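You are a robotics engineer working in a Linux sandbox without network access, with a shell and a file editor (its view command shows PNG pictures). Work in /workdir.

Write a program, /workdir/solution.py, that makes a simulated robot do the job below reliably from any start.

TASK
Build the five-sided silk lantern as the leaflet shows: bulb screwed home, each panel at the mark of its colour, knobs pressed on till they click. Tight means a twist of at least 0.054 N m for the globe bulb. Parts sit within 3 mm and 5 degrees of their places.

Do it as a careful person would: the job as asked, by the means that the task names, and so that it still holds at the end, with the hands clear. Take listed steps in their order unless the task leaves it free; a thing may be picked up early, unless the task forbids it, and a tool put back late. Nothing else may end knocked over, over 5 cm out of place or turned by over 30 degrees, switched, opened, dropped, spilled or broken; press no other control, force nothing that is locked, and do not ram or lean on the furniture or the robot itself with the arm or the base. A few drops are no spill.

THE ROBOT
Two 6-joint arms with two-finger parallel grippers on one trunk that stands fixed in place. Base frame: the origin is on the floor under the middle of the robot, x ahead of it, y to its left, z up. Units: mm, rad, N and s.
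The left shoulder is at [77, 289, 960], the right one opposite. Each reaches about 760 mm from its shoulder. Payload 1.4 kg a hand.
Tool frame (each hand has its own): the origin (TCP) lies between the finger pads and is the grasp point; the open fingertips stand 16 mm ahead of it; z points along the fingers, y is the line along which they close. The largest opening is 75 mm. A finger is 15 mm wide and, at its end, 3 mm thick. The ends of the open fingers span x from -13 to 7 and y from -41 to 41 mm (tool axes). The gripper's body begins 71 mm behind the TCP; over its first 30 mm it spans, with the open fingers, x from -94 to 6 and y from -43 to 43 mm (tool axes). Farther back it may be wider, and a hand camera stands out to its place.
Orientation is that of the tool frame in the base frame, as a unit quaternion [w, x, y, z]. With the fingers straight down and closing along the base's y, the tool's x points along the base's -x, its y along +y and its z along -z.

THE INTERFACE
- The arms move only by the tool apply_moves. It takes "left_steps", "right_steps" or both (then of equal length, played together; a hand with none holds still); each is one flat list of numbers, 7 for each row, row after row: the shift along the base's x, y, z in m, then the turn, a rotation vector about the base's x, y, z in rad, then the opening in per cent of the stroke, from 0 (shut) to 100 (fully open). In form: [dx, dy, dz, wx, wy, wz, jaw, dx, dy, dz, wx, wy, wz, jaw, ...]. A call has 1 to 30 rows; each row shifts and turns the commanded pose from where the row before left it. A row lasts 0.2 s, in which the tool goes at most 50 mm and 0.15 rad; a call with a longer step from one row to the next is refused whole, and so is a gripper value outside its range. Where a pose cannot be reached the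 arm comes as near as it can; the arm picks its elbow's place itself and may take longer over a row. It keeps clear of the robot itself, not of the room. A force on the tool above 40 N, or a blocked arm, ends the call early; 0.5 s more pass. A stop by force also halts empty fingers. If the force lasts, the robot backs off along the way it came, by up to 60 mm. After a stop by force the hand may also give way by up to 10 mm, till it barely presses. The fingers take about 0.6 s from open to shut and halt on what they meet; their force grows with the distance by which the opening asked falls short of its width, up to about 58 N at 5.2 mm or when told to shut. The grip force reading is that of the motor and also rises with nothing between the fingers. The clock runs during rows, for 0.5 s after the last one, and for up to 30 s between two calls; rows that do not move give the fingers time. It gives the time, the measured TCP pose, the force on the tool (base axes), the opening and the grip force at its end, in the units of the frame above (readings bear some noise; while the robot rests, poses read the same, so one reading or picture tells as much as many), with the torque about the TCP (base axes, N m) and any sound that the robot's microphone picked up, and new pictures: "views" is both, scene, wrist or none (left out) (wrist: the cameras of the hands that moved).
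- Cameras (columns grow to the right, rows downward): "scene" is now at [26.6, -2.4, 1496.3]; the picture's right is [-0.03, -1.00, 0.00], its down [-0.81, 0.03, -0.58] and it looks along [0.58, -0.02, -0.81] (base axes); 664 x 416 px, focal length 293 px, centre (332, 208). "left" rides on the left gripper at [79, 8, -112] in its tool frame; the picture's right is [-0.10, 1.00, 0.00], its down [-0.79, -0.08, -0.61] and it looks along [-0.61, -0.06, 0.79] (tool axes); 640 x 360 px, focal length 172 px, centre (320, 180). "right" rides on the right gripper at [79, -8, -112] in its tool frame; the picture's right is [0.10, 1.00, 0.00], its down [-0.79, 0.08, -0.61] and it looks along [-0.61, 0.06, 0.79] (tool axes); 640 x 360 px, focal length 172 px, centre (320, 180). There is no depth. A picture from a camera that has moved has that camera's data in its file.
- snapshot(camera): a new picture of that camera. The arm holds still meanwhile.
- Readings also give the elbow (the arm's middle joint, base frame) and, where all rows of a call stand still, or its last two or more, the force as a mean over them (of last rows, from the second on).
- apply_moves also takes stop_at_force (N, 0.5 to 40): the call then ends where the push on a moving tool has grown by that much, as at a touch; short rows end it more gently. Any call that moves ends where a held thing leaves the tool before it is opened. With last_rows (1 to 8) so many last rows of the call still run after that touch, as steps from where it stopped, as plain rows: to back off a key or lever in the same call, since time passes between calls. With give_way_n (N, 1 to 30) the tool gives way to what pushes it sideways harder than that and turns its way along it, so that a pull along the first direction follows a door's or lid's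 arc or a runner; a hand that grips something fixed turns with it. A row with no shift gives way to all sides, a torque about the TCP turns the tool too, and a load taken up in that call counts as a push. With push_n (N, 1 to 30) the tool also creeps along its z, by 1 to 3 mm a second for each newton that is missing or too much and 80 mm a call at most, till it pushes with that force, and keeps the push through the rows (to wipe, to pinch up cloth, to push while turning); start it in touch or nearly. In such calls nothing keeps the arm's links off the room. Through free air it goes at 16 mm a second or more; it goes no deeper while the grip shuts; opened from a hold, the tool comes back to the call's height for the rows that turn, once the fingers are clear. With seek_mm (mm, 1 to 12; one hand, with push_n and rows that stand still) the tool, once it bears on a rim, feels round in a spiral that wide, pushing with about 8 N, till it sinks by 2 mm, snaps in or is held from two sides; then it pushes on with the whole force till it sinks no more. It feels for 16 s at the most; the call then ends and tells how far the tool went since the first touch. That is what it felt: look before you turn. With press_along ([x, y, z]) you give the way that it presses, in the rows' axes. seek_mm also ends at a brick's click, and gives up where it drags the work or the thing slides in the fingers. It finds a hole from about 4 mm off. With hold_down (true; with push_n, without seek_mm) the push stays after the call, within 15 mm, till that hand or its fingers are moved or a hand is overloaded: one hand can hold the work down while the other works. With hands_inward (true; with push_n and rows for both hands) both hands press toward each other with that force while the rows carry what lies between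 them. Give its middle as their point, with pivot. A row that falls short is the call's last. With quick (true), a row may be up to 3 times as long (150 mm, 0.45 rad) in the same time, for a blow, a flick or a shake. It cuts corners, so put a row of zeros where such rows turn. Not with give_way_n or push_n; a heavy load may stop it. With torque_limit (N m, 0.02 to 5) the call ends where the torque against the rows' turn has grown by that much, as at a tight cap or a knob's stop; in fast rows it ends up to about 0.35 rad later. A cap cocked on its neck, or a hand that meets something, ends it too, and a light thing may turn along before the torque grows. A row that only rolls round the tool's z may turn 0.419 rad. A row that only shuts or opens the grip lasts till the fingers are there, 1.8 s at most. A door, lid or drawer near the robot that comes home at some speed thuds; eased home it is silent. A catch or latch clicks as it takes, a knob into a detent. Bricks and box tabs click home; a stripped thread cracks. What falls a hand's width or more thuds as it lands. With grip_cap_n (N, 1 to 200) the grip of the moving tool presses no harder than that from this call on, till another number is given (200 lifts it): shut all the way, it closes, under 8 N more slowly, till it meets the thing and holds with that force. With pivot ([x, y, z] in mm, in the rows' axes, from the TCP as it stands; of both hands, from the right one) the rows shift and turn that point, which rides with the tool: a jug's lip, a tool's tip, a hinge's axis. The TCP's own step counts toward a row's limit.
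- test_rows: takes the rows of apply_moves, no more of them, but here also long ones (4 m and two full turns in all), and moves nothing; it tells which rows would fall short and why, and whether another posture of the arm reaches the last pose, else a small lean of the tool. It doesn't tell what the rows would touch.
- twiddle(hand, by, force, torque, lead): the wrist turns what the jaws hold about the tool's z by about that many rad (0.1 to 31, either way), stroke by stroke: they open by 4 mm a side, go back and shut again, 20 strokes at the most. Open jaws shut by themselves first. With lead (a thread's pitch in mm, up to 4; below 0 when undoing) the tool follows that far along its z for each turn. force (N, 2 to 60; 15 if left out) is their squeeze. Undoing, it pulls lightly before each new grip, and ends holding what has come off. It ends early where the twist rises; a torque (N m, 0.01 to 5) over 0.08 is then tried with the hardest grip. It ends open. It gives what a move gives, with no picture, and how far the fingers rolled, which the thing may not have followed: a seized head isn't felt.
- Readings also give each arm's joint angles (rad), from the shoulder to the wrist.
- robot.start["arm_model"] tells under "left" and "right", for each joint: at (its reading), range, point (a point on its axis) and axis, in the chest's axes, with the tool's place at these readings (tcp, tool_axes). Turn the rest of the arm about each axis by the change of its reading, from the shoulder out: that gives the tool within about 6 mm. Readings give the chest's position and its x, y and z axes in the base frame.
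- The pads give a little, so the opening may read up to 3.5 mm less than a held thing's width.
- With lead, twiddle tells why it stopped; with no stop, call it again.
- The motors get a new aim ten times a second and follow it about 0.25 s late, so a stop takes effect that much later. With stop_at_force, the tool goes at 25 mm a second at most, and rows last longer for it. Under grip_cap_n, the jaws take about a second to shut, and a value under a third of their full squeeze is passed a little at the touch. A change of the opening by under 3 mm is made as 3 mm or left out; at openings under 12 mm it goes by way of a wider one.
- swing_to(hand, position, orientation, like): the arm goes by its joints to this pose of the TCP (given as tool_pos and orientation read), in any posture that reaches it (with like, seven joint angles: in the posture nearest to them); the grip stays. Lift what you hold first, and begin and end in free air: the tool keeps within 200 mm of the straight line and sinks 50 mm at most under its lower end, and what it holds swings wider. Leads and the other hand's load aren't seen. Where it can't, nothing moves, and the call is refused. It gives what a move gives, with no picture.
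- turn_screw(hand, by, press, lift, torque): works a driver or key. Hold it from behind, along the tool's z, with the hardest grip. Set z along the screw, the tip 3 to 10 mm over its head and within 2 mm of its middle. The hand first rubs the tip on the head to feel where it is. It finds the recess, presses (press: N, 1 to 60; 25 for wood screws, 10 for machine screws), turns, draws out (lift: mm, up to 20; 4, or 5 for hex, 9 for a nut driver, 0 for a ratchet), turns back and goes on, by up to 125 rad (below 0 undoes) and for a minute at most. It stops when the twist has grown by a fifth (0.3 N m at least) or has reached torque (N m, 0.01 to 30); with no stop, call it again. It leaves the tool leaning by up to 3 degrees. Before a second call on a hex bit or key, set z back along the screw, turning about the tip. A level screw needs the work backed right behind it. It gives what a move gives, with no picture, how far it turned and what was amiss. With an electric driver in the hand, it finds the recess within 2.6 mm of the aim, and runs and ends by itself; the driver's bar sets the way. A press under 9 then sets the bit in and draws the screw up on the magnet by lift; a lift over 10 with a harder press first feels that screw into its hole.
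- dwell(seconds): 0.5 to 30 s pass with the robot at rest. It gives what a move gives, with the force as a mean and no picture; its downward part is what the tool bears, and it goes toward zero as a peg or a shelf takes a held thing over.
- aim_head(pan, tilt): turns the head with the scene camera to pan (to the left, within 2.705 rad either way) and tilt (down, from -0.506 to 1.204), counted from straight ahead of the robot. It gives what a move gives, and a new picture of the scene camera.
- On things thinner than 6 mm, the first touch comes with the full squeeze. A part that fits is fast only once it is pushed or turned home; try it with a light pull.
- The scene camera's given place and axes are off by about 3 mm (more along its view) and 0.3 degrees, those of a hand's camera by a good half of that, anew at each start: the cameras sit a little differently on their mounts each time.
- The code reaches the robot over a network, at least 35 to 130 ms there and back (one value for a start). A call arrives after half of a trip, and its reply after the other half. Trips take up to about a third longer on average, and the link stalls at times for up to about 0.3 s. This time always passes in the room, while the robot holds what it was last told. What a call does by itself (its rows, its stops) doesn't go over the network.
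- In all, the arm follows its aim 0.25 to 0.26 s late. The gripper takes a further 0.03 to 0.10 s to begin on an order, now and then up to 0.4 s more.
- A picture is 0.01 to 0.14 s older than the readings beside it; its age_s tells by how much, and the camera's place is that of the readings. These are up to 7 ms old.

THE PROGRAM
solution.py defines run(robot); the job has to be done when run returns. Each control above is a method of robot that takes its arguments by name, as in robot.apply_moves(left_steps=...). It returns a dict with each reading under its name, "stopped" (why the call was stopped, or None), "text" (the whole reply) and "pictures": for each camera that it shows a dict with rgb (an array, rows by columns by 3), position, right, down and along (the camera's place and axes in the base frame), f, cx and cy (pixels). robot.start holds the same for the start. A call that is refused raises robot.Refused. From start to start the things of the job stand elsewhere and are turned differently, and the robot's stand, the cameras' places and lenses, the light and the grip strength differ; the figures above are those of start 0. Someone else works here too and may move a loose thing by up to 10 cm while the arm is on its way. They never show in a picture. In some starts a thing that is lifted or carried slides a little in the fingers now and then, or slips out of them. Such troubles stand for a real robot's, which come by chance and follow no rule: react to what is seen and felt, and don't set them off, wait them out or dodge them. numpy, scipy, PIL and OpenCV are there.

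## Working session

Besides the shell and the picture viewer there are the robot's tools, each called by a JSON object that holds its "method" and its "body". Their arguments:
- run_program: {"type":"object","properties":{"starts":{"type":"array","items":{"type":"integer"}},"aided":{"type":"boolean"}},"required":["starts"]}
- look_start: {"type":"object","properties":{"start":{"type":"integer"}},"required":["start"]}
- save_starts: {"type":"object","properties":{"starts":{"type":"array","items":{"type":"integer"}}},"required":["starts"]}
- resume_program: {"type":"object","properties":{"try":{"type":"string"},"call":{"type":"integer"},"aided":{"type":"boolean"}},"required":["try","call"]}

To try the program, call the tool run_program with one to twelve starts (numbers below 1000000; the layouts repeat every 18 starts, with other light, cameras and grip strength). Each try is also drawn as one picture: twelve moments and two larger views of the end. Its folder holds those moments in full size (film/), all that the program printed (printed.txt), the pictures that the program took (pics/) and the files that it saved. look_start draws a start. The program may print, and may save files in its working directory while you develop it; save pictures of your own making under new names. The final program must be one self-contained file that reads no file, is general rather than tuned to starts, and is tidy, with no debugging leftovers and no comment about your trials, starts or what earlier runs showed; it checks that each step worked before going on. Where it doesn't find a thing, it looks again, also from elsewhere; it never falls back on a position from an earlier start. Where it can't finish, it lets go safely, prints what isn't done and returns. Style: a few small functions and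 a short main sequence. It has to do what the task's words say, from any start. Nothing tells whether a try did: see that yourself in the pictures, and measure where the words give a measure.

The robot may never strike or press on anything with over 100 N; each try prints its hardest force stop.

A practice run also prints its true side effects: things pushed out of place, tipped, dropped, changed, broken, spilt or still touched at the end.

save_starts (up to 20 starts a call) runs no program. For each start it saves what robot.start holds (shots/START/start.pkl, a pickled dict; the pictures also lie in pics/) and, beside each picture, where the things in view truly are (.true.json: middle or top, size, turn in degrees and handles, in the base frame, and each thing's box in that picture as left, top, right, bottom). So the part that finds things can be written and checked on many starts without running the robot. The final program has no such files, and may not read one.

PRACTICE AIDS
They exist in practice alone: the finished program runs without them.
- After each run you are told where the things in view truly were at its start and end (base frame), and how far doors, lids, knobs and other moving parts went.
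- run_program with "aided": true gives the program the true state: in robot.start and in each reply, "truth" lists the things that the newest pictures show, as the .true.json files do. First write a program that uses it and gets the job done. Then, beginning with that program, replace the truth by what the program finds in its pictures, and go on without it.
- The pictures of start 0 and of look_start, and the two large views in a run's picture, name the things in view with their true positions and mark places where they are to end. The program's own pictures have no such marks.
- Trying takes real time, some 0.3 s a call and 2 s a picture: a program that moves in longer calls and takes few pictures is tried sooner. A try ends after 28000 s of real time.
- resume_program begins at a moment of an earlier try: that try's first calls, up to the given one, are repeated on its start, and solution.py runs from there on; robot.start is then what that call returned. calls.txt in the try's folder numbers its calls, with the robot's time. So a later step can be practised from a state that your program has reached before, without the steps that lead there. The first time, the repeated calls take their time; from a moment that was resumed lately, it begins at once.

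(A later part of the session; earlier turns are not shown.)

```bash
cd /workdir; cat src/p6*.py src/p7*.py src/p8*.py
```

```text
# ---------------------------------------------------------------- finding the parts

AWAY = upright((5000, 0, TABLE))
CLEAR = {"base": 0.25, "ring": 0.35, "panel rack": 0.05, "post rack": 0.12, "bulb": 0.25, "holder": 0.12, "knob": 0.5}


def stock(room):
    """Enter all the things of the job, as yet far away."""
    room.base = room.add("base", BASE, AWAY, FIRM, BASES)
    room.ring = room.add("ring", RING, AWAY, kind=RINGS)
    rack = room.add("panel rack", PANEL_RACK, AWAY)
    room.panels = [room.add("panel", PANELS["silk"], AWAY @ slot, (3, 1, 0.3, 3, 0.2, 1), SILKS, rack) for slot in PANEL_SLOTS]
    rack = room.add("post rack", POST_RACK, AWAY)
    room.posts = [room.add("post", POST, AWAY @ bore, (1, 1, 0.3, 2, 2, 1), POSTS, rack) for bore in POST_BORES]
    room.bulb = room.add("bulb", BULB, AWAY @ LYING_BULB, (5, 5, 0.2, 0.1, 0.5, 8), BULBS)
    room.holder = room.add("holder", HOLDER, AWAY)
    room.knobs = [room.add("knob", KNOB, AWAY, kind=KNOBS) for _ in range(5)]


def missing(room):
    return [thing for thing in room.things if thing.on is None and thing.pose[0, 3] > 2000]


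def head_picture(room, pan=0.0, tilt=1.0):
    for arm in room.arms:
        room.park(arm)
    return Picture(room.robot.aim_head(pan=pan, tilt=tilt)["pictures"]["scene"])


def best_fit(picture, shape, poses, others=()):
    """The best pose near any of these, and how clearly the shape shows there."""
    found = []
    for pose in poses:
        fit = locate(picture, shape, pose, spread((5, 5, 0.1, 0.05, 0.05, 4)), others, 0.7, 2)
        outline = shape.outline(fit.pose, picture.eye, others)
        found.append((fit.pose, fit.share * scores(picture, outline, fit.pose[:3, 3], np.zeros((1, 6)), (1.5, 2.5))[0]))
    return max(found, key=lambda pair: pair[1])


def find_table(room, picture):
    """Find the leaflet, and from it the table's corner and the furniture."""
    cells = [upright((x, y, TABLE), rad(yaw)) for x in range(350, 900, 100) for y in range(50, 750, 100)
             for yaw in range(-18, 19, 6)]
    leaflet, _ = best_fit(picture, LEAFLET, scan(picture, LEAFLET, cells, 10)[:4])
    room.table = locate(picture, TABLE_TOP, leaflet @ shift(-342, 25), spread((12, 15, 0.1, 0.05, 0.05, 2))).pose
    room.furniture += [Thing("leaflet", LEAFLET_STAND, leaflet), Thing("furniture", furniture_shape(), room.table)]


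def table_gaps(room, points, but=()):
    """How far points on the table are from its edges and from other things."""
    x, y, _ = np.moveaxis(place(inv(room.table), points), -1, 0)
    gaps = [thing.shape.distance(thing.pose, points + 8 * UP) for thing in room.things + room.furniture if thing not in but]
    return np.min([*gaps, x + 22, 18 - y], 0)


def spot(room, thing, picture, hand=()):
    """Search the free part of the work place for a thing, but for places where a hand has looked in vain."""
    def allowed(cell, shifts):
        points = place(cell, np.mean(thing.shape.corners, 0)) * [1, 1, 0] + TABLE * UP + shifts
        fresh = [np.linalg.norm(points - blank, axis=1) > 15 for blank in thing.blanks]
        return np.all([table_gaps(room, points, room.family(thing)) > 12, *fresh], 0)

    rest = shift(*-thing.pose[:2, 3]) @ thing.pose
    yaws = range(0, 360, 12) if rest[2, 2] < 0.9 else [0] if thing.shape in (KNOB, HOLDER) else range(-35, 36, 7)
    shape, others = room.whole(thing), [*hand, *room.solids(*room.family(thing))]
    cells = [upright(place(room.table, (x, y, -TABLE)), rad(yaw)) @ rest
             for x in range(30, 400, 100) for y in range(-30, -1000, -100) for yaw in yaws]
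    step = 4 if np.ptp(thing.shape.corners) < 100 else 8
    pose, thing.clarity = best_fit(picture, shape, scan(picture, shape, cells, step, others, allowed)[:5], others)
    if thing.clarity > CLEAR[thing.name]:
        room.move(thing, pose)
    return thing.clarity > CLEAR[thing.name]


def colour_votes(picture, patches):
    """How much each patch of points looks like each of the five colours."""
    pixels = picture.pixels(np.array(patches))
    return np.array([picture.likeness(LAYER[colour], pixels).mean(1) for colour in COLOURS]).T


def matched(votes):
    return [COLOURS[k] for k in linear_sum_assignment(np.sqrt(votes), maximize=True)[1]]


def survey(room):
    picture = head_picture(room)
    find_table(room, picture)
    stock(room)
    for thing in missing(room):
        spot(room, thing, picture)


# ---------------------------------------------------------------- choosing an arm and a grasp

STAND_OFF, HOVER, DETOUR = 55.0, 28.0, 2.5
Move = namedtuple("Move", "cost arm grasp start end")


def holding_costs(room, arm, part, poses, grasps, lift):
    """How awkward it is to take or leave a part, for each of its poses and each grasp."""
    kind, tools = part.kind, poses[:, None] @ grasps
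    costs = np.zeros(tools.shape[:2])
    for poses, opening, most in ((raised(tools, lift), kind.width, np.inf), (tools, kind.opening, np.inf),
                                 (tools, kind.width, np.inf), (tools @ shift(z=-STAND_OFF), kind.opening, np.inf),
                                 (raised(tools, lift + 20), kind.width, 3.0)):
        fair = np.isfinite(costs)
        costs[fair] += np.minimum(room.cost(arm, poses[fair], opening, [part]), most) / 4
    return costs


def best_move(room, part, start, ends, entry=0.0):
    """The least awkward way to take a part from its pose to one of the ends in one grasp, or in the one it is held in."""
    moves, kind, holders = [], part.kind, [arm for arm in room.arms if arm.held is part]
    ends = (np.reshape(ends, (-1, 1, 4, 4)) @ kind.turns).reshape(-1, 4, 4)
    for arm in holders or room.arms:
        grasps = inv(arm.hold)[None] if holders else kind.grasps
        picks = np.zeros((1, 1)) if holders else holding_costs(room, arm, part, start @ kind.turns, grasps, kind.lift)
        puts = holding_costs(room, arm, part, ends, grasps, entry + 8)
        costs = picks.min(0) + puts.min(0)
        k = costs.argmin()
        moves.append(Move(costs[k], arm, grasps[k], start @ kind.turns[picks[:, k].argmin()], ends[puts[:, k].argmin()]))
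    return min(moves, key=lambda move: move.cost)


def stops(room, part):
    """Poses in which a part can be left to be taken anew: turned where it stands, or where both arms reach it."""
    if part.on:
        return [part.pose @ turn(2, rad(angle)) for angle in (-90, -60, 60, 90) if part.kind is POSTS]
    points = box_corners(range(230, 520, 20), range(-160, 300, 20), [TABLE])
    points = points[table_gaps(room, points, [part]) > np.ptp(part.shape.corners) / 2 + 25]
    points = sorted(points, key=lambda point: np.linalg.norm(point - shoulder(-1)))[:6:3]
    rest = shift(*-part.pose[:3, 3] * [1, 1, 0]) @ part.pose
    middle = place(rest, np.mean(part.shape.corners, 0))
    return [upright((*point[:2], 0), rad(yaw)) @ shift(*-middle[:2]) @ rest
            for point in points for yaw in range(0, 360, 60 if part.kind is BULBS else 360)]


def next_move(room, part, seats):
    """The move to a seat if one grasp will do, else the move to a stop on the way."""
    direct = best_move(room, part, part.pose, seats, part.kind.entry)
    ways = [(direct.cost, direct)]
    for stop in stops(room, part) if direct.cost > DETOUR + 1 else []:
        first = best_move(room, part, part.pose, stop)
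        ways.append((DETOUR + first.cost + best_move(room, part, stop, seats, part.kind.entry).cost, first))
    cost, move = min(ways, key=lambda way: way[0])
    if cost == np.inf:
        raise Setback("no grasp takes the %s to its place" % part.name)
    return move, move is direct


def work_place(room):
    """Where the base can be slid to so that the right arm reaches all its sides and the left all its corners."""
    here = room.base.pose[:3, 3]
    points = np.r_[[here], box_corners(range(280, 560, 8), range(-220, 120, 8), [TABLE])]
    right, left = (np.linalg.norm(points[:, :2] - shoulder(side)[:2], axis=1) for side in (-1, 1))
    costs = np.maximum(right - 345, 0) + 0.7 * np.maximum(left - 510, 0) + 0.1 * np.linalg.norm(points - here, axis=1)
    for point in points[costs.argsort()]:
        facing = heading(shoulder(-1) - point) - heading(room.base.pose[:3, 0])
        swing = min((wrapped(facing + rad(angle), FIFTH) for angle in (-27, 27)), key=abs)
        poses = [nudged(room.base.pose, share * np.r_[point - here, 0, 0, swing]) for share in (0.4, 0.7, 1.0)]
        rim = place(np.array(poses), np.vstack([np.linspace(*polygon(5, 106)[[k - 1, k]], 9) for k in range(5)]))
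        if np.all(table_gaps(room, rim, [room.base]).min(1) > [4, 8, 12]):
            return poses[-1]
    return room.base.pose


# ---------------------------------------------------------------- handling the parts

SEATED = (0.7, 0.7, 1.0, 1.2, 1.2, 0.5)


def sight(room, arm, thing):
    if not room.see(arm, thing):
        raise Setback("the %s is not where it was" % thing.name, thing)


def view(room, arm, point, distance, yaws=range(0, 360, 15)):
    """Take a hand to where its camera looks down on a point."""
    tools = hand_poses(point, yaws, range(0, 41, 10)) @ shift(z=-distance)
    room.go(arm, tools[room.cost(arm, tools, arm.opening, care=20.0).argmin()])


def close_in(room, arm, part, grasp):
    """Bring the open hand to a grasp, given in the part's frame, looking at the part on the way."""
    slant = np.array([part.pose @ grasp @ shift(y=45 * sign * (part.kind is SILKS), z=-STAND_OFF) for sign in (-1, 1)])
    room.go(arm, slant[room.cost(arm, slant, part.kind.opening).argmin()], part.kind.opening)
    for distance in (32.0, 0.0):
        for thing in filter(None, (part.on, part)):
            if thing is part or distance:
                sight(room, arm, thing)
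        goal = part.pose @ grasp @ shift(z=-distance)
        arm.glide(goal, 12 if distance else 6)
        arm.settle(goal, 1.5 if distance else 1.0)


def take(room, part, move):
    arm, kind = move.arm, part.kind
    part.pose = move.start
    close_in(room, arm, part, move.grasp)
    error = twist_to(np.eye(4), inv(part.pose @ move.grasp) @ arm.pose)
    arm.grip(0, grip_cap_n=kind.squeeze)
    if abs(arm.opening - kind.width) > 2.5:
        raise Setback("the fingers missed the %s" % part.name)
    arm.held, arm.hold = part, inv(move.grasp @ nudged(np.eye(4), error * [1, 0, 1, 0, 1, 0]))


def let_go(arm):
    part = arm.held
    part.pose, arm.held = arm.pose @ arm.hold, None
    arm.grip(part.kind.opening)
    arm.glide(arm.pose @ shift(z=-STAND_OFF))


def lift(room, arm):
    arm.glide(raised(arm.pose, arm.held.kind.lift), 10)
    arm.held.on = None
    check_hold(room, arm)


def check_hold(room, arm):
    if abs(arm.opening - arm.held.kind.width) > 3 or not room.see_held(arm):
        raise Setback("the %s slipped" % arm.held.name)


def height(arm, seat):
    return place(inv(seat), (arm.pose @ arm.hold)[:3, 3])[2]


def feel_tip(arm, seat):
    """The held part's tip rests on its seat's rim: correct the part's pose in the way that the picture left open."""
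    part = arm.pose @ arm.hold
    rates = np.r_[UP, np.cross(part[:3, 2] * arm.held.kind.tip, UP)]
    leaning = arm.hold_doubt @ rates
    gap = np.clip(arm.held.kind.entry - height(arm, seat), -3, 3)
    arm.hold = inv(arm.pose) @ nudged(part, 0.8 * gap * leaning / (rates @ leaning))


def enter(room, arm, host, at):
    """Peck at the seat with the held part, each time where its way in most likely is, until its tip goes in."""
    kind, spots = arm.held.kind, box_corners(np.arange(-5, 5.1, 0.5), np.arange(-5, 5.1, 0.5), [0])
    across = (inv(host.pose @ at) @ arm.pose)[:3, 1]
    belief = np.exp(-((spots ** 2).sum(1) + (spots @ across) ** 2) / 7)
    for peck in range(16):
        if peck % 4 == 0:
            arm.glide(raised(host.pose @ at, kind.entry + 6) @ inv(arm.hold), 6)
            check_hold(room, arm)
            sight(room, arm, host)
        seat, tip = host.pose @ at, place(arm.hold, kind.tip * UP)
        arm.settle(seat @ shift(*spots[belief.argmax()] + kind.entry * UP) @ inv(arm.hold), 0.6, tip, 7, True)
        arm.dip(height(arm, seat) - kind.entry + 2)
        arm.dip(6)
        if height(arm, seat) < kind.entry - 4.5:
            return
        feel_tip(arm, seat)
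        landing = place(inv(seat) @ arm.pose @ arm.hold, kind.tip * UP)
        belief *= 1 - 0.85 * np.exp(-((spots - landing)[:, :2] ** 2).sum(1) / 1.5)
        arm.dip(-2)
    raise Setback("the %s does not go in" % arm.held.name)


def sink(arm, seat):
    """Lower the held part all the way into its seat, stirring where it catches."""
    for _ in range(8):
        before = height(arm, seat)
        arm.glide(raised(seat, max(before - 30, -2)) @ inv(arm.hold), 6)
        if height(arm, seat) < 2 or before - 2 < height(arm, seat) < 5:
            return
        if height(arm, seat) > before - 2:
            arm.stir(raised(seat, before) @ inv(arm.hold), np.zeros(3), 3, rad(2), 4)
    raise Setback("the %s does not go home" % arm.held.name)


def put(room, arm, host, at, entry):
    """Carry the held part to a pose in the host's frame, or in the room's if there is no host, and set it in."""
    def tool(up, aside=0.0):
        return raised((host.pose if host else np.eye(4)) @ at, entry + up) @ shift(y=aside) @ inv(arm.hold)

    hovers = np.array([tool(HOVER)] + [tool(up, aside) for up in (HOVER, 19, 10) for aside in (-22, 22)])
    room.go(arm, hovers[np.argmin(room.cost(arm, hovers, arm.opening) + [0, 1, 1, 2, 2, 3, 3])])
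    check_hold(room, arm)
    if host:
        sight(room, arm, host)
        enter(room, arm, host, at)
    sink(arm, tool(-entry) @ arm.hold)


def swivel(arm, end):
    """Turn the held part where it stands."""
    arm.glide(raised(end, 1.5) @ inv(arm.hold), 20)
    arm.settle(raised(end, 1.5) @ inv(arm.hold), 1.0)


def bring(room, part, host, seats):
    """Take a part to the handiest of these seats on the host, leaving it on the way if need be; the hand keeps hold of it."""
    for _ in range(3):
        move, direct = next_move(room, part, host.pose @ seats)
        arm, at = move.arm, inv(host.pose) @ move.end
        if not arm.held:
            take(room, part, move)
        if direct:
            lift(room, arm)
            put(room, arm, host, at, part.kind.entry)
            return arm, at
        if part.on:
            swivel(arm, move.end)
        else:
            lift(room, arm)
            put(room, arm, None, move.end, 0.0)
        let_go(arm)
    raise Setback("the %s cannot be taken to its place" % part.name)


def nestle(arm):
    arm.bear(3.0)
    arm.bear(0.0)


def press(arm):
    """Press the held knob down harder and harder until it clicks."""
    for push in range(8, 37, 4):
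        arm.bear(push)
        if "click" in arm.reply["text"]:
            return arm.bear(0.0)
    arm.bear(0.0)
    raise Setback("the knob does not click")


def build_in(room, part, host, seats, finish=nestle):
    """Set a part into one of the seats, let go of it, and see that it stays there."""
    arm, at = bring(room, part, host, np.array(seats))
    finish(arm)
    let_go(arm)
    part.on, part.play = host, SEATED
    sight(room, arm, room.base)
    part.pose = host.pose @ at
    sight(room, arm, part)
    if np.linalg.norm(twist_to(host.pose @ at, part.pose).reshape(2, 3) / [[3.0], [rad(5)]], axis=1).max() > 1:
        raise Setback("the %s is not home" % part.name)
    part.pose, part.seated = host.pose @ at, True
```

```bash
cd /workdir; cat src/p9*.py; cat dev/x0.py dev/e17.py dev/mk.sh dev/util.py dev/ov.py
```

```text
# ---------------------------------------------------------------- the steps of the leaflet

def get_bearings(room):
    """Let each hand look at the base, which shows how far off its readings are, and read the colours of the marks."""
    votes, patch = 0, box_corners(range(-12, 13, 4), (-14, -12, -10), [0])
    for arm in room.arms:
        view(room, arm, place(room.base.pose, DECK * UP), 130)
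        sight(room, arm, room.base)
        votes += colour_votes(arm.look()[0], [place(room.base.pose @ side(k), patch) for k in range(5)])
    room.marks = matched(votes)


def slide_base(room):
    """Slide the base by its socket to where both arms can work on it."""
    base, goal = room.base, work_place(room)
    if np.abs(twist_to(base.pose, goal) * [1, 1, 0, 0, 0, 170]).max() < 15:
        return
    move = best_move(room, base, base.pose, goal)
    take(room, base, move)
    for _ in range(3):
        move.arm.glide(goal @ inv(move.arm.hold), 8, push=-8.0)
    move.arm.bear(0.0)
    let_go(move.arm)
    base.pose, base.play = upright((*base.pose[:2, 3], TABLE), heading(base.pose[:3, 0])), LOOSE
    sight(room, move.arm, base)
    base.play = FIRM


def set_bulb(room):
    build_in(room, room.bulb, room.base, [shift(z=BULB_CAUGHT)])


def screw_bulb(room):
    """Turn the bulb stroke by stroke, with a grip so light that it slips before the thread could strip."""
    bulb, arm = room.bulb, room.right
    middle = heading(bulb.pose[:3, 3] - shoulder(arm.side))

    def tool(angle):
        return hand_pose(place(room.base.pose, (BULB_CAUGHT - 2 + GLOBE_HEIGHT) * UP), middle + rad(angle))

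    room.go(arm, raised(tool(0), STAND_OFF), BULBS.opening)
    sight(room, arm, room.base)
    arm.glide(tool(0), 8)
    for stroke in range(8):
        arm.follow([arm.posture(tool(angle)) for angle in range(-80 * (stroke > 0), 81, 16)])
        arm.settle(tool(80), 1.0)
        arm.grip(0, grip_cap_n=8 if stroke < 6 else 12)
        twists = []
        for angle in range(80, -80, -16):
            arm.follow([arm.posture(tool(angle - part)) for part in (5, 11, 16)], rest=2)
            twists.append(arm.twist)
            if len(twists) > 1 and min(twists[-2:]) > 0.09:
                arm.grip(BULBS.opening)
                arm.glide(raised(arm.pose, STAND_OFF))
                bulb.pose = room.base.pose @ shift(z=BULB_HOME)
                return sight(room, arm, bulb)
        arm.grip(BULBS.opening)
    raise Setback("the bulb does not get tight")


def vacant(room, host, seats):
    taken = [thing.pose[:3, 3] for thing in room.things if thing.seated]
    return [at for at in seats if np.linalg.norm(taken - (host.pose @ at)[:3, 3], axis=1).min() > 6]


def set_post(room):
    """Set the next post of the rack into the farthest empty hole."""
    holes = vacant(room, room.base, [corner(k) for k in range(5)])
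    farthest = max(holes, key=lambda at: np.linalg.norm((room.base.pose @ at)[:3, 3] - shoulder(-1)))
    build_in(room, next(post for post in room.posts if not post.seated), room.base, [farthest])


def read_colours(room):
    rack, arm = room.panels[0].on, room.right
    yaw = round(math.degrees(heading(rack.pose[:3, 0])))
    view(room, arm, place(rack.pose, (0, 0, 110)), 70, range(yaw - 40, yaw + 41, 10))
    sight(room, arm, rack)
    for panel in room.panels:
        room.see(arm, panel)
    patch = box_corners(range(-32, 33, 4), [0], (100, 104, 108))
    votes = colour_votes(arm.look()[0], [place(panel.pose, patch) for panel in room.panels])
    for panel, colour in zip(room.panels, matched(votes)):
        panel.name, panel.shape = colour + " panel", PANELS[colour]


def set_panel(room):
    panel = next(panel for panel in room.panels if not panel.seated)
    build_in(room, panel, room.base, [side(room.marks.index(panel.name.split()[0]))])


def set_ring(room):
    build_in(room, room.ring, room.base, [shift(z=DECK + POST_HEIGHT)])


def set_knob(room):
    """Press the knob that has most room round it on the pin that suits it best."""
    def space(knob):
        return (knob in [arm.held for arm in room.arms], knob not in missing(room),
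                table_gaps(room, knob.pose[None, :3, 3], [knob])[0])

    knob = max((knob for knob in room.knobs if not knob.seated), key=space)
    if knob in missing(room):
        search(room, knob)
    pins = vacant(room, room.ring, [shift(*point) for point in polygon(5, HOLE_RADIUS, RING_HEIGHT)])
    build_in(room, knob, room.ring, pins, press)


# ---------------------------------------------------------------- setbacks, and the main sequence

def search(room, thing):
    """Look for a thing with the head, and then with the hands from several places over the table."""
    if spot(room, thing, head_picture(room)):
        return
    for x, y in ((230, 180), (230, 0), (380, 250), (230, -180), (380, -100), (330, -380)):
        arm = room.left if y >= 0 else room.right
        view(room, arm, (x, y, TABLE), 170)
        if spot(room, thing, *arm.look()):
            return
    raise Setback("the %s is nowhere to be seen" % thing.name)


def back_off(room):
    """Take the hands out of what they were at, and note what they have lost."""
    for arm in room.arms:
        if arm.adrift:
            arm.swing(arm.q)
        if arm.held and abs(arm.opening - arm.held.kind.width) > 3:
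            arm.held.on, arm.held.pose, arm.held = None, AWAY, None
        if arm.name not in room.parked:
            arm.grip(arm.jaw if arm.held else max(arm.jaw, arm.opening + 12))
            arm.glide(raised(arm.pose, 20) if arm.held else arm.pose @ shift(z=-20))


def persist(room, step):
    """Do a step, and after a setback find anew what was astray and try again."""
    for tries_left in range(3, -1, -1):
        try:
            return step(room)
        except Setback as setback:
            if not tries_left:
                raise
            print("Trying again, as", setback)
            back_off(room)
            thing = setback.astray
            if thing and thing.on is None:
                search(room, thing)


STEPS = [get_bearings, slide_base, set_bulb, screw_bulb, *[set_post] * 5, read_colours, *[set_panel] * 5, set_ring, *[set_knob] * 5]
# ---- experiment helpers
import sys,pickle,io,base64,zlib,time,traceback
np.set_printoptions(precision=1,suppress=True,linewidth=200)
LOG=[]; CUR={}
DEG=np.array([1,1,1,57.3,57.3,57.3])
def fmt(v): return '['+' '.join('%.1f'%x for x in v)+']'
TXT=[]
def say(*a,loud=False):
    TXT.append(' '.join(map(str,(CUR['robot'].n,*a))))
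    if loud: print(TXT[-1])
class Rec:
    """robot wrapper that logs"""
    def __init__(s,robot): s._r=robot; s.start=robot.start; s.Refused=robot.Refused; s.n=0; s.truth=robot.start.get('truth'); LOG.append(dict(robot.start,call='start',n=0)); CUR['robot']=s
    def __getattr__(s,k):
        f=getattr(s._r,k)
        def g(**kw):
            r=f(**kw); s.n+=1
            if r.get('truth'): s.truth=r['truth']
            e=dict(r,call=k,n=s.n,kw={a:b for a,b in kw.items() if 'steps' not in a})
            e['pictures']={c:dict(p,rgb=cv2.imencode('.png',np.asarray(p['rgb'],np.uint8))[1]) for c,p in r['pictures'].items()}
            LOG.append(e)
            extra=[l for l in r['text'].split('\n') if l and not l.startswith(('time','left_','right_','chest','head','left joints','right joints'))]
            if r.get('stopped') or (extra and k not in('snapshot','aim_head')): say('  [%s]'%k,r.get('stopped') or '',*extra,loud=True)
            return r
        return g
def things(T,name): return [t for t in T or [] if name in t['name']]
def truth_base(t): return upright(t['centre'],rad(t['yaw']+90))@shift(-10.13,0,-30)
def save(): pickle.dump(LOG,open('log.pkl','wb')); open('say.txt','w').write('\n'.join(TXT)+'\n')
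def guard(f):
    def run(robot):
        try: f(Rec(robot))
        except Setback as e: say('SETBACK',e,[f.name for f in traceback.extract_tb(e.__traceback__) if f.name not in('g','run')],loud=True)
        except Exception: say(traceback.format_exc()[-1000:],loud=True)
        finally: save()
    return run
_locate=locate; _fi=Fit.__init__
def _fi2(s,*a,**k): _fi(s,*a,**k); CUR.setdefault('fits',[]).append(s); del CUR['fits'][:-8]
Fit.__init__=_fi2
def locate(picture,shape,expected,cov,others=(),*a,**k):
    f=_locate(picture,shape,expected,cov,others,*a,**k); CUR['fit']=(f,picture,shape,expected,others); CUR['cov']=cov; return f
def _logfit(tag,own=None):
    f,pic,shape,E,oth=CUR['fit']; e=next(r for r in reversed(LOG) if r['pictures'])
    e.setdefault('fits',[]).append((tag,pic.pixels(shape.outline(f.pose,pic.eye,oth)[0]),pic.pixels(shape.outline(E,pic.eye,oth)[0]))); e['cam']=pic.pose.copy(); e.setdefault('poses',[]).append((tag,f.pose,E))
    names={id(v):k for k,v in _named().items()}
    e.setdefault('refit',[]).append(dict(tag=tag,members=[(names.get(id(m)),at) for m,at in getattr(shape,'members',[(shape,np.eye(4))])],E=E,cov=CUR['cov'],others=[o.astype(np.float32) for o in oth],cam=pic.pose.copy(),pose=f.pose,share=f.share,count=f.count))
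    d=twist_to(E,f.pose) if own is None else twist_to(inv(own)@E,inv(own)@f.pose)
    say('   ',tag,'%d/%.2f'%(f.count,f.share),fmt(d*DEG),'' if f.good else 'BAD')
_see,_held=Room.see,Room.see_held
def see(s,arm,thing,*a,**k):
    r=_see(s,arm,thing,*a,**k); _logfit(arm.name[0]+' see '+thing.name); return r
def see_held(s,arm,*a,**k):
    CUR['fits']=[]; r=_held(s,arm,*a,**k)
    if r: CUR['fit']=(min(CUR['fits'],key=lambda f:np.abs(f.pose-arm.pose@arm.hold).sum()),*CUR['fit'][1:])
    _logfit(arm.name[0]+' held '+arm.held.name,arm.pose); return r
Room.see,Room.see_held=see,see_held
def wrap(name,before=None,after=None,owner=None):
    f=getattr(owner,name) if owner else globals()[name]
    def g(*a,**k):
        if before: before(*a,**k)
        r=f(*a,**k)
        if after: after(r,*a,**k)
        return r
    setattr(owner,name,g) if owner else globals().__setitem__(name,g)
lean=lambda P: round(math.degrees(math.acos(np.clip(-P[2,2],-1,1))))
wrap('take',lambda room,part,m: say('TAKE',part.name,m.arm.name,'cost %.1f'%m.cost,'lean',lean(m.start@m.grasp),lean(m.end@m.grasp),fmt(m.start[:3,3])),lambda r,room,part,m: say('  gripped',m.arm.opening,fmt(twist_to(inv(m.grasp),m.arm.hold)*DEG),'F',fmt(m.arm.force)))
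def relp(arm,seat,tag):
    t=twist_to(np.eye(4),inv(seat)@arm.pose@arm.hold)*DEG; say('  ',tag,fmt(t),'F',fmt(seat[:3,:3].T@arm.force),'o',arm.opening); return t[2]
wrap('enter',lambda room,arm,host,at: CUR.__setitem__('seat',lambda: host.pose@at))
def _rel(tag): return lambda r,arm,*a,**k: relp(arm,CUR['seat'](),tag) if arm.held and CUR.get('seat') is not None else None
wrap('glide',None,_rel('glide'),Arm); wrap('stir',None,_rel('STIR'),Arm); wrap('bear',None,_rel('bear'),Arm); wrap('dip',None,_rel('dip'),Arm); wrap('settle',None,_rel('settle'),Arm)
wrap('let_go',lambda *a,**k: CUR.__setitem__('seat',None))
_follow=Arm.follow
def follow(s,postures,push=0.0,**k):
    q0,a0=s.q,s.aim
    try: _follow(s,postures,push,**k)
    finally: LOG[-1]['follow']=dict(arm=s.name,q0=q0,aim0=a0,goal=np.array(postures),aim=s.aim,q=s.q,push=push,force=s.force,held=s.held and s.held.name)
Arm.follow=follow
def _named():
    out={k:v for k,v in globals().items() if isinstance(v,(Shape,Kind))}
    for k,v in list(globals().items()):
        if isinstance(v,dict) and k.isupper() and k!='CUR': out.update({(k,c):s for c,s in v.items() if isinstance(s,Shape)})
    return out
def checkpoint(room,tag):
    names={id(v):k for k,v in _named().items()}; names[id(room.robot)]='robot'
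    if LOG[-1]['call']=='snapshot': room.left.read(room.robot.dwell(seconds=0.5))
    class P(pickle.Pickler):
        def persistent_id(s,o):
            if isinstance(o,type) and o.__name__ in globals() and globals()[o.__name__] is o and o.__module__==Room.__module__: return ('class',o.__name__)
            if isinstance(o,dict) and 'pictures' in o: return 'reply'
            if isinstance(o,Picture): return 'none'
            return names.get(id(o))
    buf=io.BytesIO(); P(buf).dump(room); LOG[-1].setdefault('ck',{})[tag]=(room.robot.n,base64.b85encode(zlib.compress(buf.getvalue()))); say('CHECKPOINT',tag)
def restore(robot):
    named=_named(); named.update(robot=robot,reply=robot.start,none=None)
    class U(pickle.Unpickler):
        def persistent_load(s,k): return globals()[k[1]] if k[0]=='class' else named[k]
    robot.n=STATE[0]; LOG[0]['n']=robot.n
    return U(io.BytesIO(zlib.decompress(base64.b85decode(STATE[1])))).load()
def report(room,key):
    T=room.robot.truth; b=things(T,'base')
    if not b: return
    B=truth_base(b[0])
    say('   truth',*['%s %s y%d t%s;'%(t['name'].split()[0 if 'panel' in t['name'] else -1],fmt(place(inv(B),np.array(t['centre']))),wrapped(t['yaw']-b[0]['yaw']-90,360),t.get('tilt')) for t in things(T,key) if np.linalg.norm(np.array(t['centre'][:2])-B[:2,3])<110])

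_bo=back_off
def back_off(room):
    e=sys.exc_info()[1]; say('SETBACK',e,[f.name for f in traceback.extract_tb(e.__traceback__) if f.name not in('g','run','persist')]); _bo(room)
@guard
def run(robot):
    if 'STATE' in globals(): room=restore(robot)
    else: room=Room(robot); survey(room); room.done=0; say([(t.name,round(t.clarity,2)) for t in room.things if t.on is None]); checkpoint(room,'survey')
    for k in range(room.done,len(STEPS)):
        f=STEPS[k]; persist(room,f); room.done=k+1; report(room,f.__name__.split('_')[1]); checkpoint(room,'s%d'%k)
        if f in (get_bearings,read_colours): say(room.marks,[p.name for p in room.panels])
    say('ALL DONE',loud=True)
#!/bin/bash
# mk.sh eN [run tag]
cd /workdir; cat src/p*.py dev/x0.py dev/$1.py > solution.py
if [ -n "$2" ]; then python - "$2" "$3" >> solution.py <<'PY'
import sys,pickle,glob
n,_,st=sys.argv[1].partition(':')
for r in pickle.load(open(glob.glob(f'/workdir/runs/{int(n):03d}_start{st or "*"}/log.pkl')[0],'rb')):
    if sys.argv[2] in r.get('ck',{}): s=r['ck'][sys.argv[2]]
print('STATE=',repr(s)); print('resume at call',s[0],file=sys.stderr)
PY
fi
python -c "import ast;ast.parse(open('solution.py').read())"
import sys,glob,pickle,os,json,time
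_src=''.join(open(f).read() for f in sorted(glob.glob('/workdir/src/p*.py')))
exec(compile(_src,'src','exec'))
np.set_printoptions(precision=2,suppress=True,linewidth=180)
def overlay(pic,items,sc=3,box=None,gamma=0.7,rad=6):
    im=cv2.resize((255*(pic.rgb[:,:,::-1]/255.)**gamma).astype(np.uint8),None,fx=sc,fy=sc,interpolation=cv2.INTER_CUBIC)
    for k,P in enumerate(items):
        if isinstance(P,tuple): P=P[0].outline(P[1],pic.eye,P[2] if len(P)>2 else ())[0]
        for u in pic.pixels(np.array(P,float).reshape(-1,3)):
            if np.all(np.abs(u)<5000): cv2.circle(im,tuple(((u+.5)*sc*8-4).astype(int)),rad,[(0,255,0),(0,0,255),(255,255,0),(255,0,255)][k%4],-1,cv2.LINE_AA,3)
    if box is not None: box=[int(max(b,0)) for b in box]; im=im[box[1]*sc:box[3]*sc,box[0]*sc:box[2]*sc]
    return im
def sheet(ims,cols,name='/workdir/tmp/a.png'):
    H=max(i.shape[0] for i in ims); W=max(i.shape[1] for i in ims); rows=(len(ims)+cols-1)//cols
    g=np.zeros((rows*H,cols*W,3),np.uint8)
    for k,i in enumerate(ims): g[k//cols*H:k//cols*H+i.shape[0],k%cols*W:k%cols*W+i.shape[1]]=i
    cv2.imwrite(name,g)
def load(n):
    n,_,s=str(n).partition(':'); return pickle.load(open(glob.glob(f'/workdir/runs/{int(n):03d}_start{s or "*"}/log.pkl')[0],'rb'))
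def truth_base(t): return upright(t['centre'],rad(t['yaw']+90))@shift(-10.13,0,-30)
def shots(n):
    out=[]
    last={}
    for r in load(n):
        last.update({k:v for k,v in r.items() if k.endswith('opening')})
        if 'cam' in r:
            p=Picture(r['pictures'][r['arm']]); p.pose=r['cam']; p.r=r; p.tool=r['tool']; p.occ=gripper_shape(last[r['arm']+'_opening']).solids(r['tool'],1.0); out.append(p)
    return out
def fitparams(fn,par,views,free,reaches=(3,2,1.5,1.5,1.2,1.2),sig=(3,3,3,2,2,2),verbose=True):
    """views: list of [pic, pose, others]; poses are refitted (weak prior); par dict; free names"""
    n=len(free); exp=[v[1].copy() for v in views]
    for reach in reaches:
        H=np.eye(n)*1e-2; g=np.zeros(n); keepers=[]; tot=0; ok=0; ss=0
        S=fn(**par); Sd=[fn(**{**par,k:par[k]+1e-3}) for k in free]
        for v,e in zip(views,exp):
            pic,P,oth=v; pts,tan,lay=S.outline(P,pic.eye,oth); px,nr=pic.outward(pts,tan); keep=pic.contains(px)
            D=[]
            for s in Sd:
                p2=s.outline(P,pic.eye,oth)[0]
                if len(p2)!=len(pts):
                    from scipy.spatial import cKDTree; p2=p2[cKDTree(p2).query(pts)[1]]
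                D.append((((pic.pixels(p2)-px)*nr).sum(1)/1e-3).clip(-20,20))
            D=np.array(D).T[keep]
            f=Fit.__new__(Fit); f.pose=P; A,gap,ql=f.measure(pic,oth,S,reach)
            w=(ql>0.08)/(1+(gap/(0.4*reach))**2)**2/0.25
            pr=np.linalg.inv(spread(sig)); Hpp=A.T*w@A+pr; bp=A.T@(w*gap)+pr@twist_to(P,e); Hpd=A.T*w@D
            Hi=np.linalg.inv(Hpp); H+=D.T*w@D-Hpd.T@Hi@Hpd; g+=D.T@(w*gap)-Hpd.T@Hi@bp; keepers.append((Hi,bp,Hpd))
            good=(ql>0.08)&(np.abs(gap)<0.6); tot+=len(gap); ok+=good.sum(); ss+=(gap[good]**2).sum()
        d=np.linalg.solve(H,g)
        for k,x in zip(free,d): par[k]+=x
        for v,(Hi,bp,Hpd) in zip(views,keepers): v[1]=nudged(v[1],Hi@(bp-Hpd@d))
    if verbose: print({k:(round(float(par[k]),2),round(float(s),2)) for k,s in zip(free,np.sqrt(np.diag(np.linalg.inv(H))))},ok,tot,round((ss/max(ok,1))**.5,2))
    return par
def probe(pic,pts):
    px=pic.pixels(np.array(pts,float)).round().astype(int); return np.array(tones(cv2.blur(pic.rgb,(3,3))[px[:,1],px[:,0]])).T

def picture_of(r,cam=None):
    d=dict(list(r['pictures'].values())[0]); d['rgb']=cv2.imdecode(d['rgb'],1); p=Picture(d)
    if cam is not None: p.pose=cam
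    return p
def cases(run,key=''):
    for r in load(run):
        for c in r.get('refit',[]):
            if key in c['tag']:
                get=lambda n: globals()[n] if isinstance(n,str) else globals()[n[0]][n[1]]
                yield dict(c,n=r['n'],pic=picture_of(r,c['cam']),shape=Group(*[(get(n),at) for n,at in c['members']]),others=[o.astype(float) for o in c['others']],truth=r.get('truth'))
if os.path.exists('/workdir/tmp/a.png'): os.remove('/workdir/tmp/a.png')
from util import *
# ov.py run[:start] cols scale box|- call[n|e]...   n: no overlay, e: expected too
Lg=load(sys.argv[1]); box=None if sys.argv[4]=='-' else [int(x) for x in sys.argv[4].split(',')]; sc=int(sys.argv[3]); ims=[]
for c in sys.argv[5:]:
    r=[r for r in Lg if r.get('n',0)<=int(c.rstrip('ne')) and r['pictures']][-1]; rgb=cv2.imdecode(list(r['pictures'].values())[0]['rgb'],1)
    im=cv2.resize((255*(rgb[:,:,::-1]/255.)**.75).astype(np.uint8),None,fx=sc,fy=sc,interpolation=cv2.INTER_CUBIC)
    for k,(n,px,ex) in enumerate(r.get('fits',[]) if 'n' not in c else []):
        for P,col in ([(ex,(255,255,255))] if 'e' in c else [])+[(px,[(0,255,0),(0,0,255),(255,255,0),(255,0,255)][k%4])]:
            for u in P:
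                if np.all(np.abs(u)<5000): cv2.circle(im,tuple(((u+.5)*sc*8-4).astype(int)),6,col,-1,cv2.LINE_AA,3)
    if box: im=im[box[1]*sc:box[3]*sc,box[0]*sc:box[2]*sc].copy()
    cv2.putText(im,str(r['n']),(5,15),0,.5,(0,255,255)); ims.append(im)
sheet(ims,int(sys.argv[2]))
```

{"method": "run_program", "body": {"starts": [1,2], "aided": true}}

```text
start 1: the program ran to its end; ended at 524 s after 294 calls; force stops 0; side effects: none; picture: runs/031_start1/film.png
truly, at the start (base frame, mm): lantern base middle [378.0, -112.0, 770.0], turned 84.0 degrees; grooved post middle [456.0, -280.0, 816.0], turned 172.0 degrees; blue silk panel middle [306.0, -347.0, 801.0], turned 12.0 degrees; grooved post middle [449.0, -324.0, 816.0], turned 172.0 degrees; red silk panel middle [322.0, -422.0, 801.0], turned 12.0 degrees; grooved post middle [442.0, -369.0, 816.0], turned 172.0 degrees; yellow silk panel middle [299.0, -316.0, 801.0], turned 12.0 degrees; grooved post middle [436.0, -413.0, 816.0], turned 172.0 degrees; green silk panel middle [314.0, -387.0, 801.0], turned 12.0 degrees; grooved post middle [429.0, -458.0, 816.0], turned 172.0 degrees; purple silk panel middle [329.0, -453.0, 801.0], turned 12.0 degrees; five-sided crown ring middle [386.0, 137.0, 745.0], turned -102.0 degrees; globe bulb middle [391.0, 316.0, 756.0], turned 115.0 degrees; brass ball knob middle [189.0, -122.0, 750.0], turned -76.0 degrees; brass ball knob middle [241.0, 152.0, 750.0], turned -52.0 degrees; brass ball knob middle [236.0, 61.0, 750.0], turned -118.0 degrees
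truly, at the end (base frame, mm): lantern base middle [360.0, -108.0, 770.0], turned 72.0 degrees; grooved post middle [438.0, -89.0, 832.0], turned 18.0 degrees; blue silk panel middle [306.0, -347.0, 801.0], turned 12.0 degrees; grooved post middle [369.0, -40.0, 832.0], turned 90.0 degrees; red silk panel middle [322.0, -422.0, 801.0], turned 12.0 degrees; grooved post middle [412.0, -169.0, 832.0], turned -54.0 degrees; yellow silk panel middle [299.0, -316.0, 801.0], turned 12.0 degrees; grooved post middle [301.0, -89.0, 832.0], turned 162.0 degrees; green silk panel middle [314.0, -387.0, 801.0], turned 12.0 degrees; grooved post middle [327.0, -170.0, 832.0], turned -126.0 degrees; purple silk panel middle [329.0, -453.0, 801.0], turned 12.0 degrees; five-sided crown ring middle [386.0, 137.0, 745.0], turned -102.0 degrees; globe bulb middle [370.0, -111.0, 818.0], turned 66.0 degrees; brass ball knob middle [189.0, -122.0, 750.0], turned -76.0 degrees; brass ball knob middle [241.0, 152.0, 750.0], turned -52.0 degrees; brass ball knob middle [236.0, 61.0, 750.0], turned -118.0 degrees
Trying again, as the panel rack is not where it was
Trying again, as no grasp takes the yellow panel to its place
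Trying again, as no grasp takes the yellow panel to its place
Trying again, as no grasp takes the yellow panel to its place
293 name not in('g','run','persist')]); _bo(room)
                                                                                                                                         ~~~^^^^^^
  File "solution.py", line 1377, in back_off
    arm.grip(arm.jaw if arm.held else max(arm.jaw, arm.opening + 12))
    ~~~~~~~~^^^^^^^^^^^^^^^^^^^^^^^^^^^^^^^^^^^^^^^^^^^^^^^^^^^^^^^^^
  File "solution.py", line 718, in grip
    self.play([self.aim], jaw=opening, rest=4, **options)
    ~~~~~~~~~^^^^^^^^^^^^^^^^^^^^^^^^^^^^^^^^^^^^^^^^^^^^
  File "solution.py", line 642, in play
    self.read(self.robot.apply_moves(**steps, **options))
              ~~~~~~~~~~~~~~~~~~~~~~^^^^^^^^^^^^^^^^^^^^
  File "solution.py", line 1413, in g
    r=f(**kw); s.n+=1
           ~~~~~~~~~~~~^^
Refused: 111.33333333333333 is not a number from 0 to 100

start 2: the program ran to its end; ended at 531 s after 319 calls; force stops 0; side effects: none; picture: runs/031_start2/film.png
truly, at the start (base frame, mm): lantern base middle [385.0, -187.0, 770.0], turned -173.0 degrees; grooved post middle [513.0, -349.0, 816.0], turned 180.0 degrees; blue silk panel middle [376.0, -417.0, 801.0], turned 1.0 degrees; grooved post middle [513.0, -394.0, 816.0], turned 180.0 degrees; red silk panel middle [377.0, -494.0, 801.0], turned 1.0 degrees; grooved post middle [512.0, -439.0, 816.0], turned 180.0 degrees; yellow silk panel middle [375.0, -386.0, 801.0], turned 1.0 degrees; grooved post middle [512.0, -484.0, 816.0], turned 180.0 degrees; green silk panel middle [376.0, -458.0, 801.0], turned 1.0 degrees; grooved post middle [512.0, -529.0, 816.0], turned 180.0 degrees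; purple silk panel middle [378.0, -525.0, 801.0], turned 1.0 degrees; five-sided crown ring middle [462.0, 75.0, 745.0], turned -90.0 degrees; globe bulb middle [445.0, 250.0, 756.0], turned 75.0 degrees; brass ball knob middle [333.0, 23.0, 750.0], turned 107.0 degrees; brass ball knob middle [319.0, -32.0, 750.0], turned -75.0 degrees; brass ball knob middle [276.0, 38.0, 750.0], turned -139.0 degrees
truly, at the end (base frame, mm): lantern base middle [355.0, -172.0, 770.0], turned 171.0 degrees; grooved post middle [407.0, -111.0, 832.0], turned 45.0 degrees; blue silk panel middle [376.0, -437.0, 801.0], turned 2.0 degrees; grooved post middle [421.0, -194.0, 832.0], turned -26.0 degrees; red silk panel middle [379.0, -513.0, 801.0], turned 2.0 degrees; grooved post middle [324.0, -98.0, 832.0], turned 116.0 degrees; yellow silk panel middle [376.0, -409.0, 801.0], turned 2.0 degrees; grooved post middle [347.0, -233.0, 832.0], turned -97.0 degrees; green silk panel middle [378.0, -481.0, 801.0], turned 2.0 degrees; grooved post middle [286.0, -174.0, 832.0], turned -171.0 degrees; purple silk panel middle [381.0, -549.0, 801.0], turned 2.0 degrees; five-sided crown ring middle [462.0, 75.0, 745.0], turned -90.0 degrees; globe bulb middle [357.0, -162.0, 818.0], turned 81.0 degrees; brass ball knob middle [333.0, 23.0, 750.0], turned 107.0 degrees; brass ball knob middle [319.0, -32.0, 750.0], turned -75.0 degrees; brass ball knob middle [276.0, 38.0, 750.0], turned -139.0 degrees
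Trying again, as the base is not where it was
Trying again, as the yellow panel is not where it was
Trying again, as the fingers missed the yellow panel
Trying again, as no grasp takes the yellow panel to its place
319 SETBACK no grasp takes the yellow panel to its place ['persist', 'set_panel', 'build_in', 'bring', 'next_move']
```

```bash
cd /workdir; grep -v "settle\|glide\|bear " runs/031_start1/say.txt | cut -c1-200 | tail -60
```

```text
241     r held post 115/0.81 [-0.1 -0.0 0.3 0.1 -0.0 -0.0] 
241     r see base 590/0.78 [1.9 1.5 -1.6 0.4 0.5 0.0] 
243     r held post 117/0.83 [-0.2 0.2 0.4 -0.0 0.5 -0.4] 
243     r see base 595/0.80 [0.1 1.8 1.1 0.1 -0.1 0.1] 
247    dip [0.5 0.9 12.1 0.9 -0.4 0.3] F [0.4 0.0 0.5] o 21.6
248    dip [0.3 0.8 6.9 1.2 -0.6 0.3] F [0.3 0.4 -0.2] o 21.6
254     r see base 670/0.79 [-0.3 -0.3 -0.3 0.0 0.0 -0.0] 
254     r see post 103/0.83 [0.1 0.4 -0.2 0.6 -0.3 0.1] 
254    truth post [-58.2 -42.2 92.0] y-144 t0; post [22.6 -67.5 92.0] y-72 t0; post [-58.2 41.9 92.0] y144 t0; post [72.1 0.2 92.0] y0 t0;
255 CHECKPOINT s7
255 TAKE post right cost 0.1 lean 10 10 [430.1 -461.6 759.1]
257     r see post rack 180/0.83 [-1.1 -4.7 1.2 -0.1 -0.1 0.1] 
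257     r see post 85/0.77 [-0.0 -0.3 -0.2 -1.3 -0.2 0.0] 
260     r see post 89/0.79 [-1.0 -0.6 -0.8 -0.2 0.1 -0.2] 
262   gripped 21.6 [0.1 0.0 0.1 0.0 -0.2 -0.0] F [0.6 -0.2 2.9]
264     r held post 110/0.77 [0.2 0.4 0.0 -0.2 0.3 0.1] 
266     r held post 99/0.71 [-0.4 0.1 0.6 0.0 -0.4 0.0] 
266     r see base 516/0.80 [-1.2 -1.4 -2.7 -0.2 -0.2 -0.1] 
268     r held post 95/0.68 [0.0 0.0 0.2 0.0 0.0 0.0] 
268     r see base 441/0.74 [0.3 0.5 -0.5 -0.0 -0.1 0.2] 
272    dip [0.2 0.1 12.3 -0.3 -0.6 -0.0] F [0.8 -0.5 1.0] o 21.6
273    dip [-0.2 0.2 7.3 -0.5 -1.0 0.0] F [-0.2 1.1 0.5] o 21.6
279     r see base 695/0.80 [0.8 0.5 0.4 0.1 -0.2 0.1] 
279     r see post 96/0.82 [0.3 0.1 -0.5 0.0 -0.3 -0.0] 
279    truth post [-58.2 -42.2 92.0] y-144 t0; post [22.6 -67.5 92.0] y-72 t0; post [-58.2 41.9 92.0] y144 t0; post [72.1 0.2 92.0] y0 t0; post [22.4 69.2 92.0] y72 t0;
280 CHECKPOINT s8
282     r see panel rack 118/0.43 [11.6 7.5 1.5 -0.1 -0.4 0.8] BAD
282 SETBACK the panel rack is not where it was ['read_colours', 'sight']
288     r see panel rack 246/0.68 [0.3 6.7 -2.1 0.4 1.1 1.0] 
288     r see panel 29/0.60 [-3.1 -0.7 -0.1 3.4 0.7 2.0] 
288     r see panel 35/0.59 [-2.4 -0.1 -0.1 -1.9 -0.4 -0.2] 
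288     r see panel 46/0.69 [-1.2 -0.4 -0.4 2.4 0.7 -0.1] 
288     r see panel 56/0.84 [-0.8 -0.3 -0.4 2.2 0.7 0.1] 
288     r see panel 37/0.55 [4.6 -0.7 0.1 -3.4 -0.8 1.7] 
288    truth
289 CHECKPOINT s9
289 ['yellow', 'green', 'purple', 'blue', 'red'] ['yellow panel', 'blue panel', 'green panel', 'red panel', 'purple panel']
289 SETBACK no grasp takes the yellow panel to its place ['set_panel', 'build_in', 'bring', 'next_move']
291 SETBACK no grasp takes the yellow panel to its place ['set_panel', 'build_in', 'bring', 'next_move']
293 SETBACK no grasp takes the yellow panel to its place ['set_panel', 'build_in', 'bring', 'next_move']
293 name not in('g','run','persist')]); _bo(room)
                                                                                                                                         ~~~^^^^^^
  File "solution.py", line 1377, in back_off
    arm.grip(arm.jaw if arm.held else max(arm.jaw, arm.opening + 12))
    ~~~~~~~~^^^^^^^^^^^^^^^^^^^^^^^^^^^^^^^^^^^^^^^^^^^^^^^^^^^^^^^^^
  File "solution.py", line 718, in grip
    self.play([self.aim], jaw=opening, rest=4, **options)
    ~~~~~~~~~^^^^^^^^^^^^^^^^^^^^^^^^^^^^^^^^^^^^^^^^^^^^
  File "solution.py", line 642, in play
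    self.read(self.robot.apply_moves(**steps, **options))
              ~~~~~~~~~~~~~~~~~~~~~~^^^^^^^^^^^^^^^^^^^^
  File "solution.py", line 1413, in g
    r=f(**kw); s.n+=1
           ~~~~~~~~~~~~^^
Refused: 111.33333333333333 is not a number from 0 to 100
```

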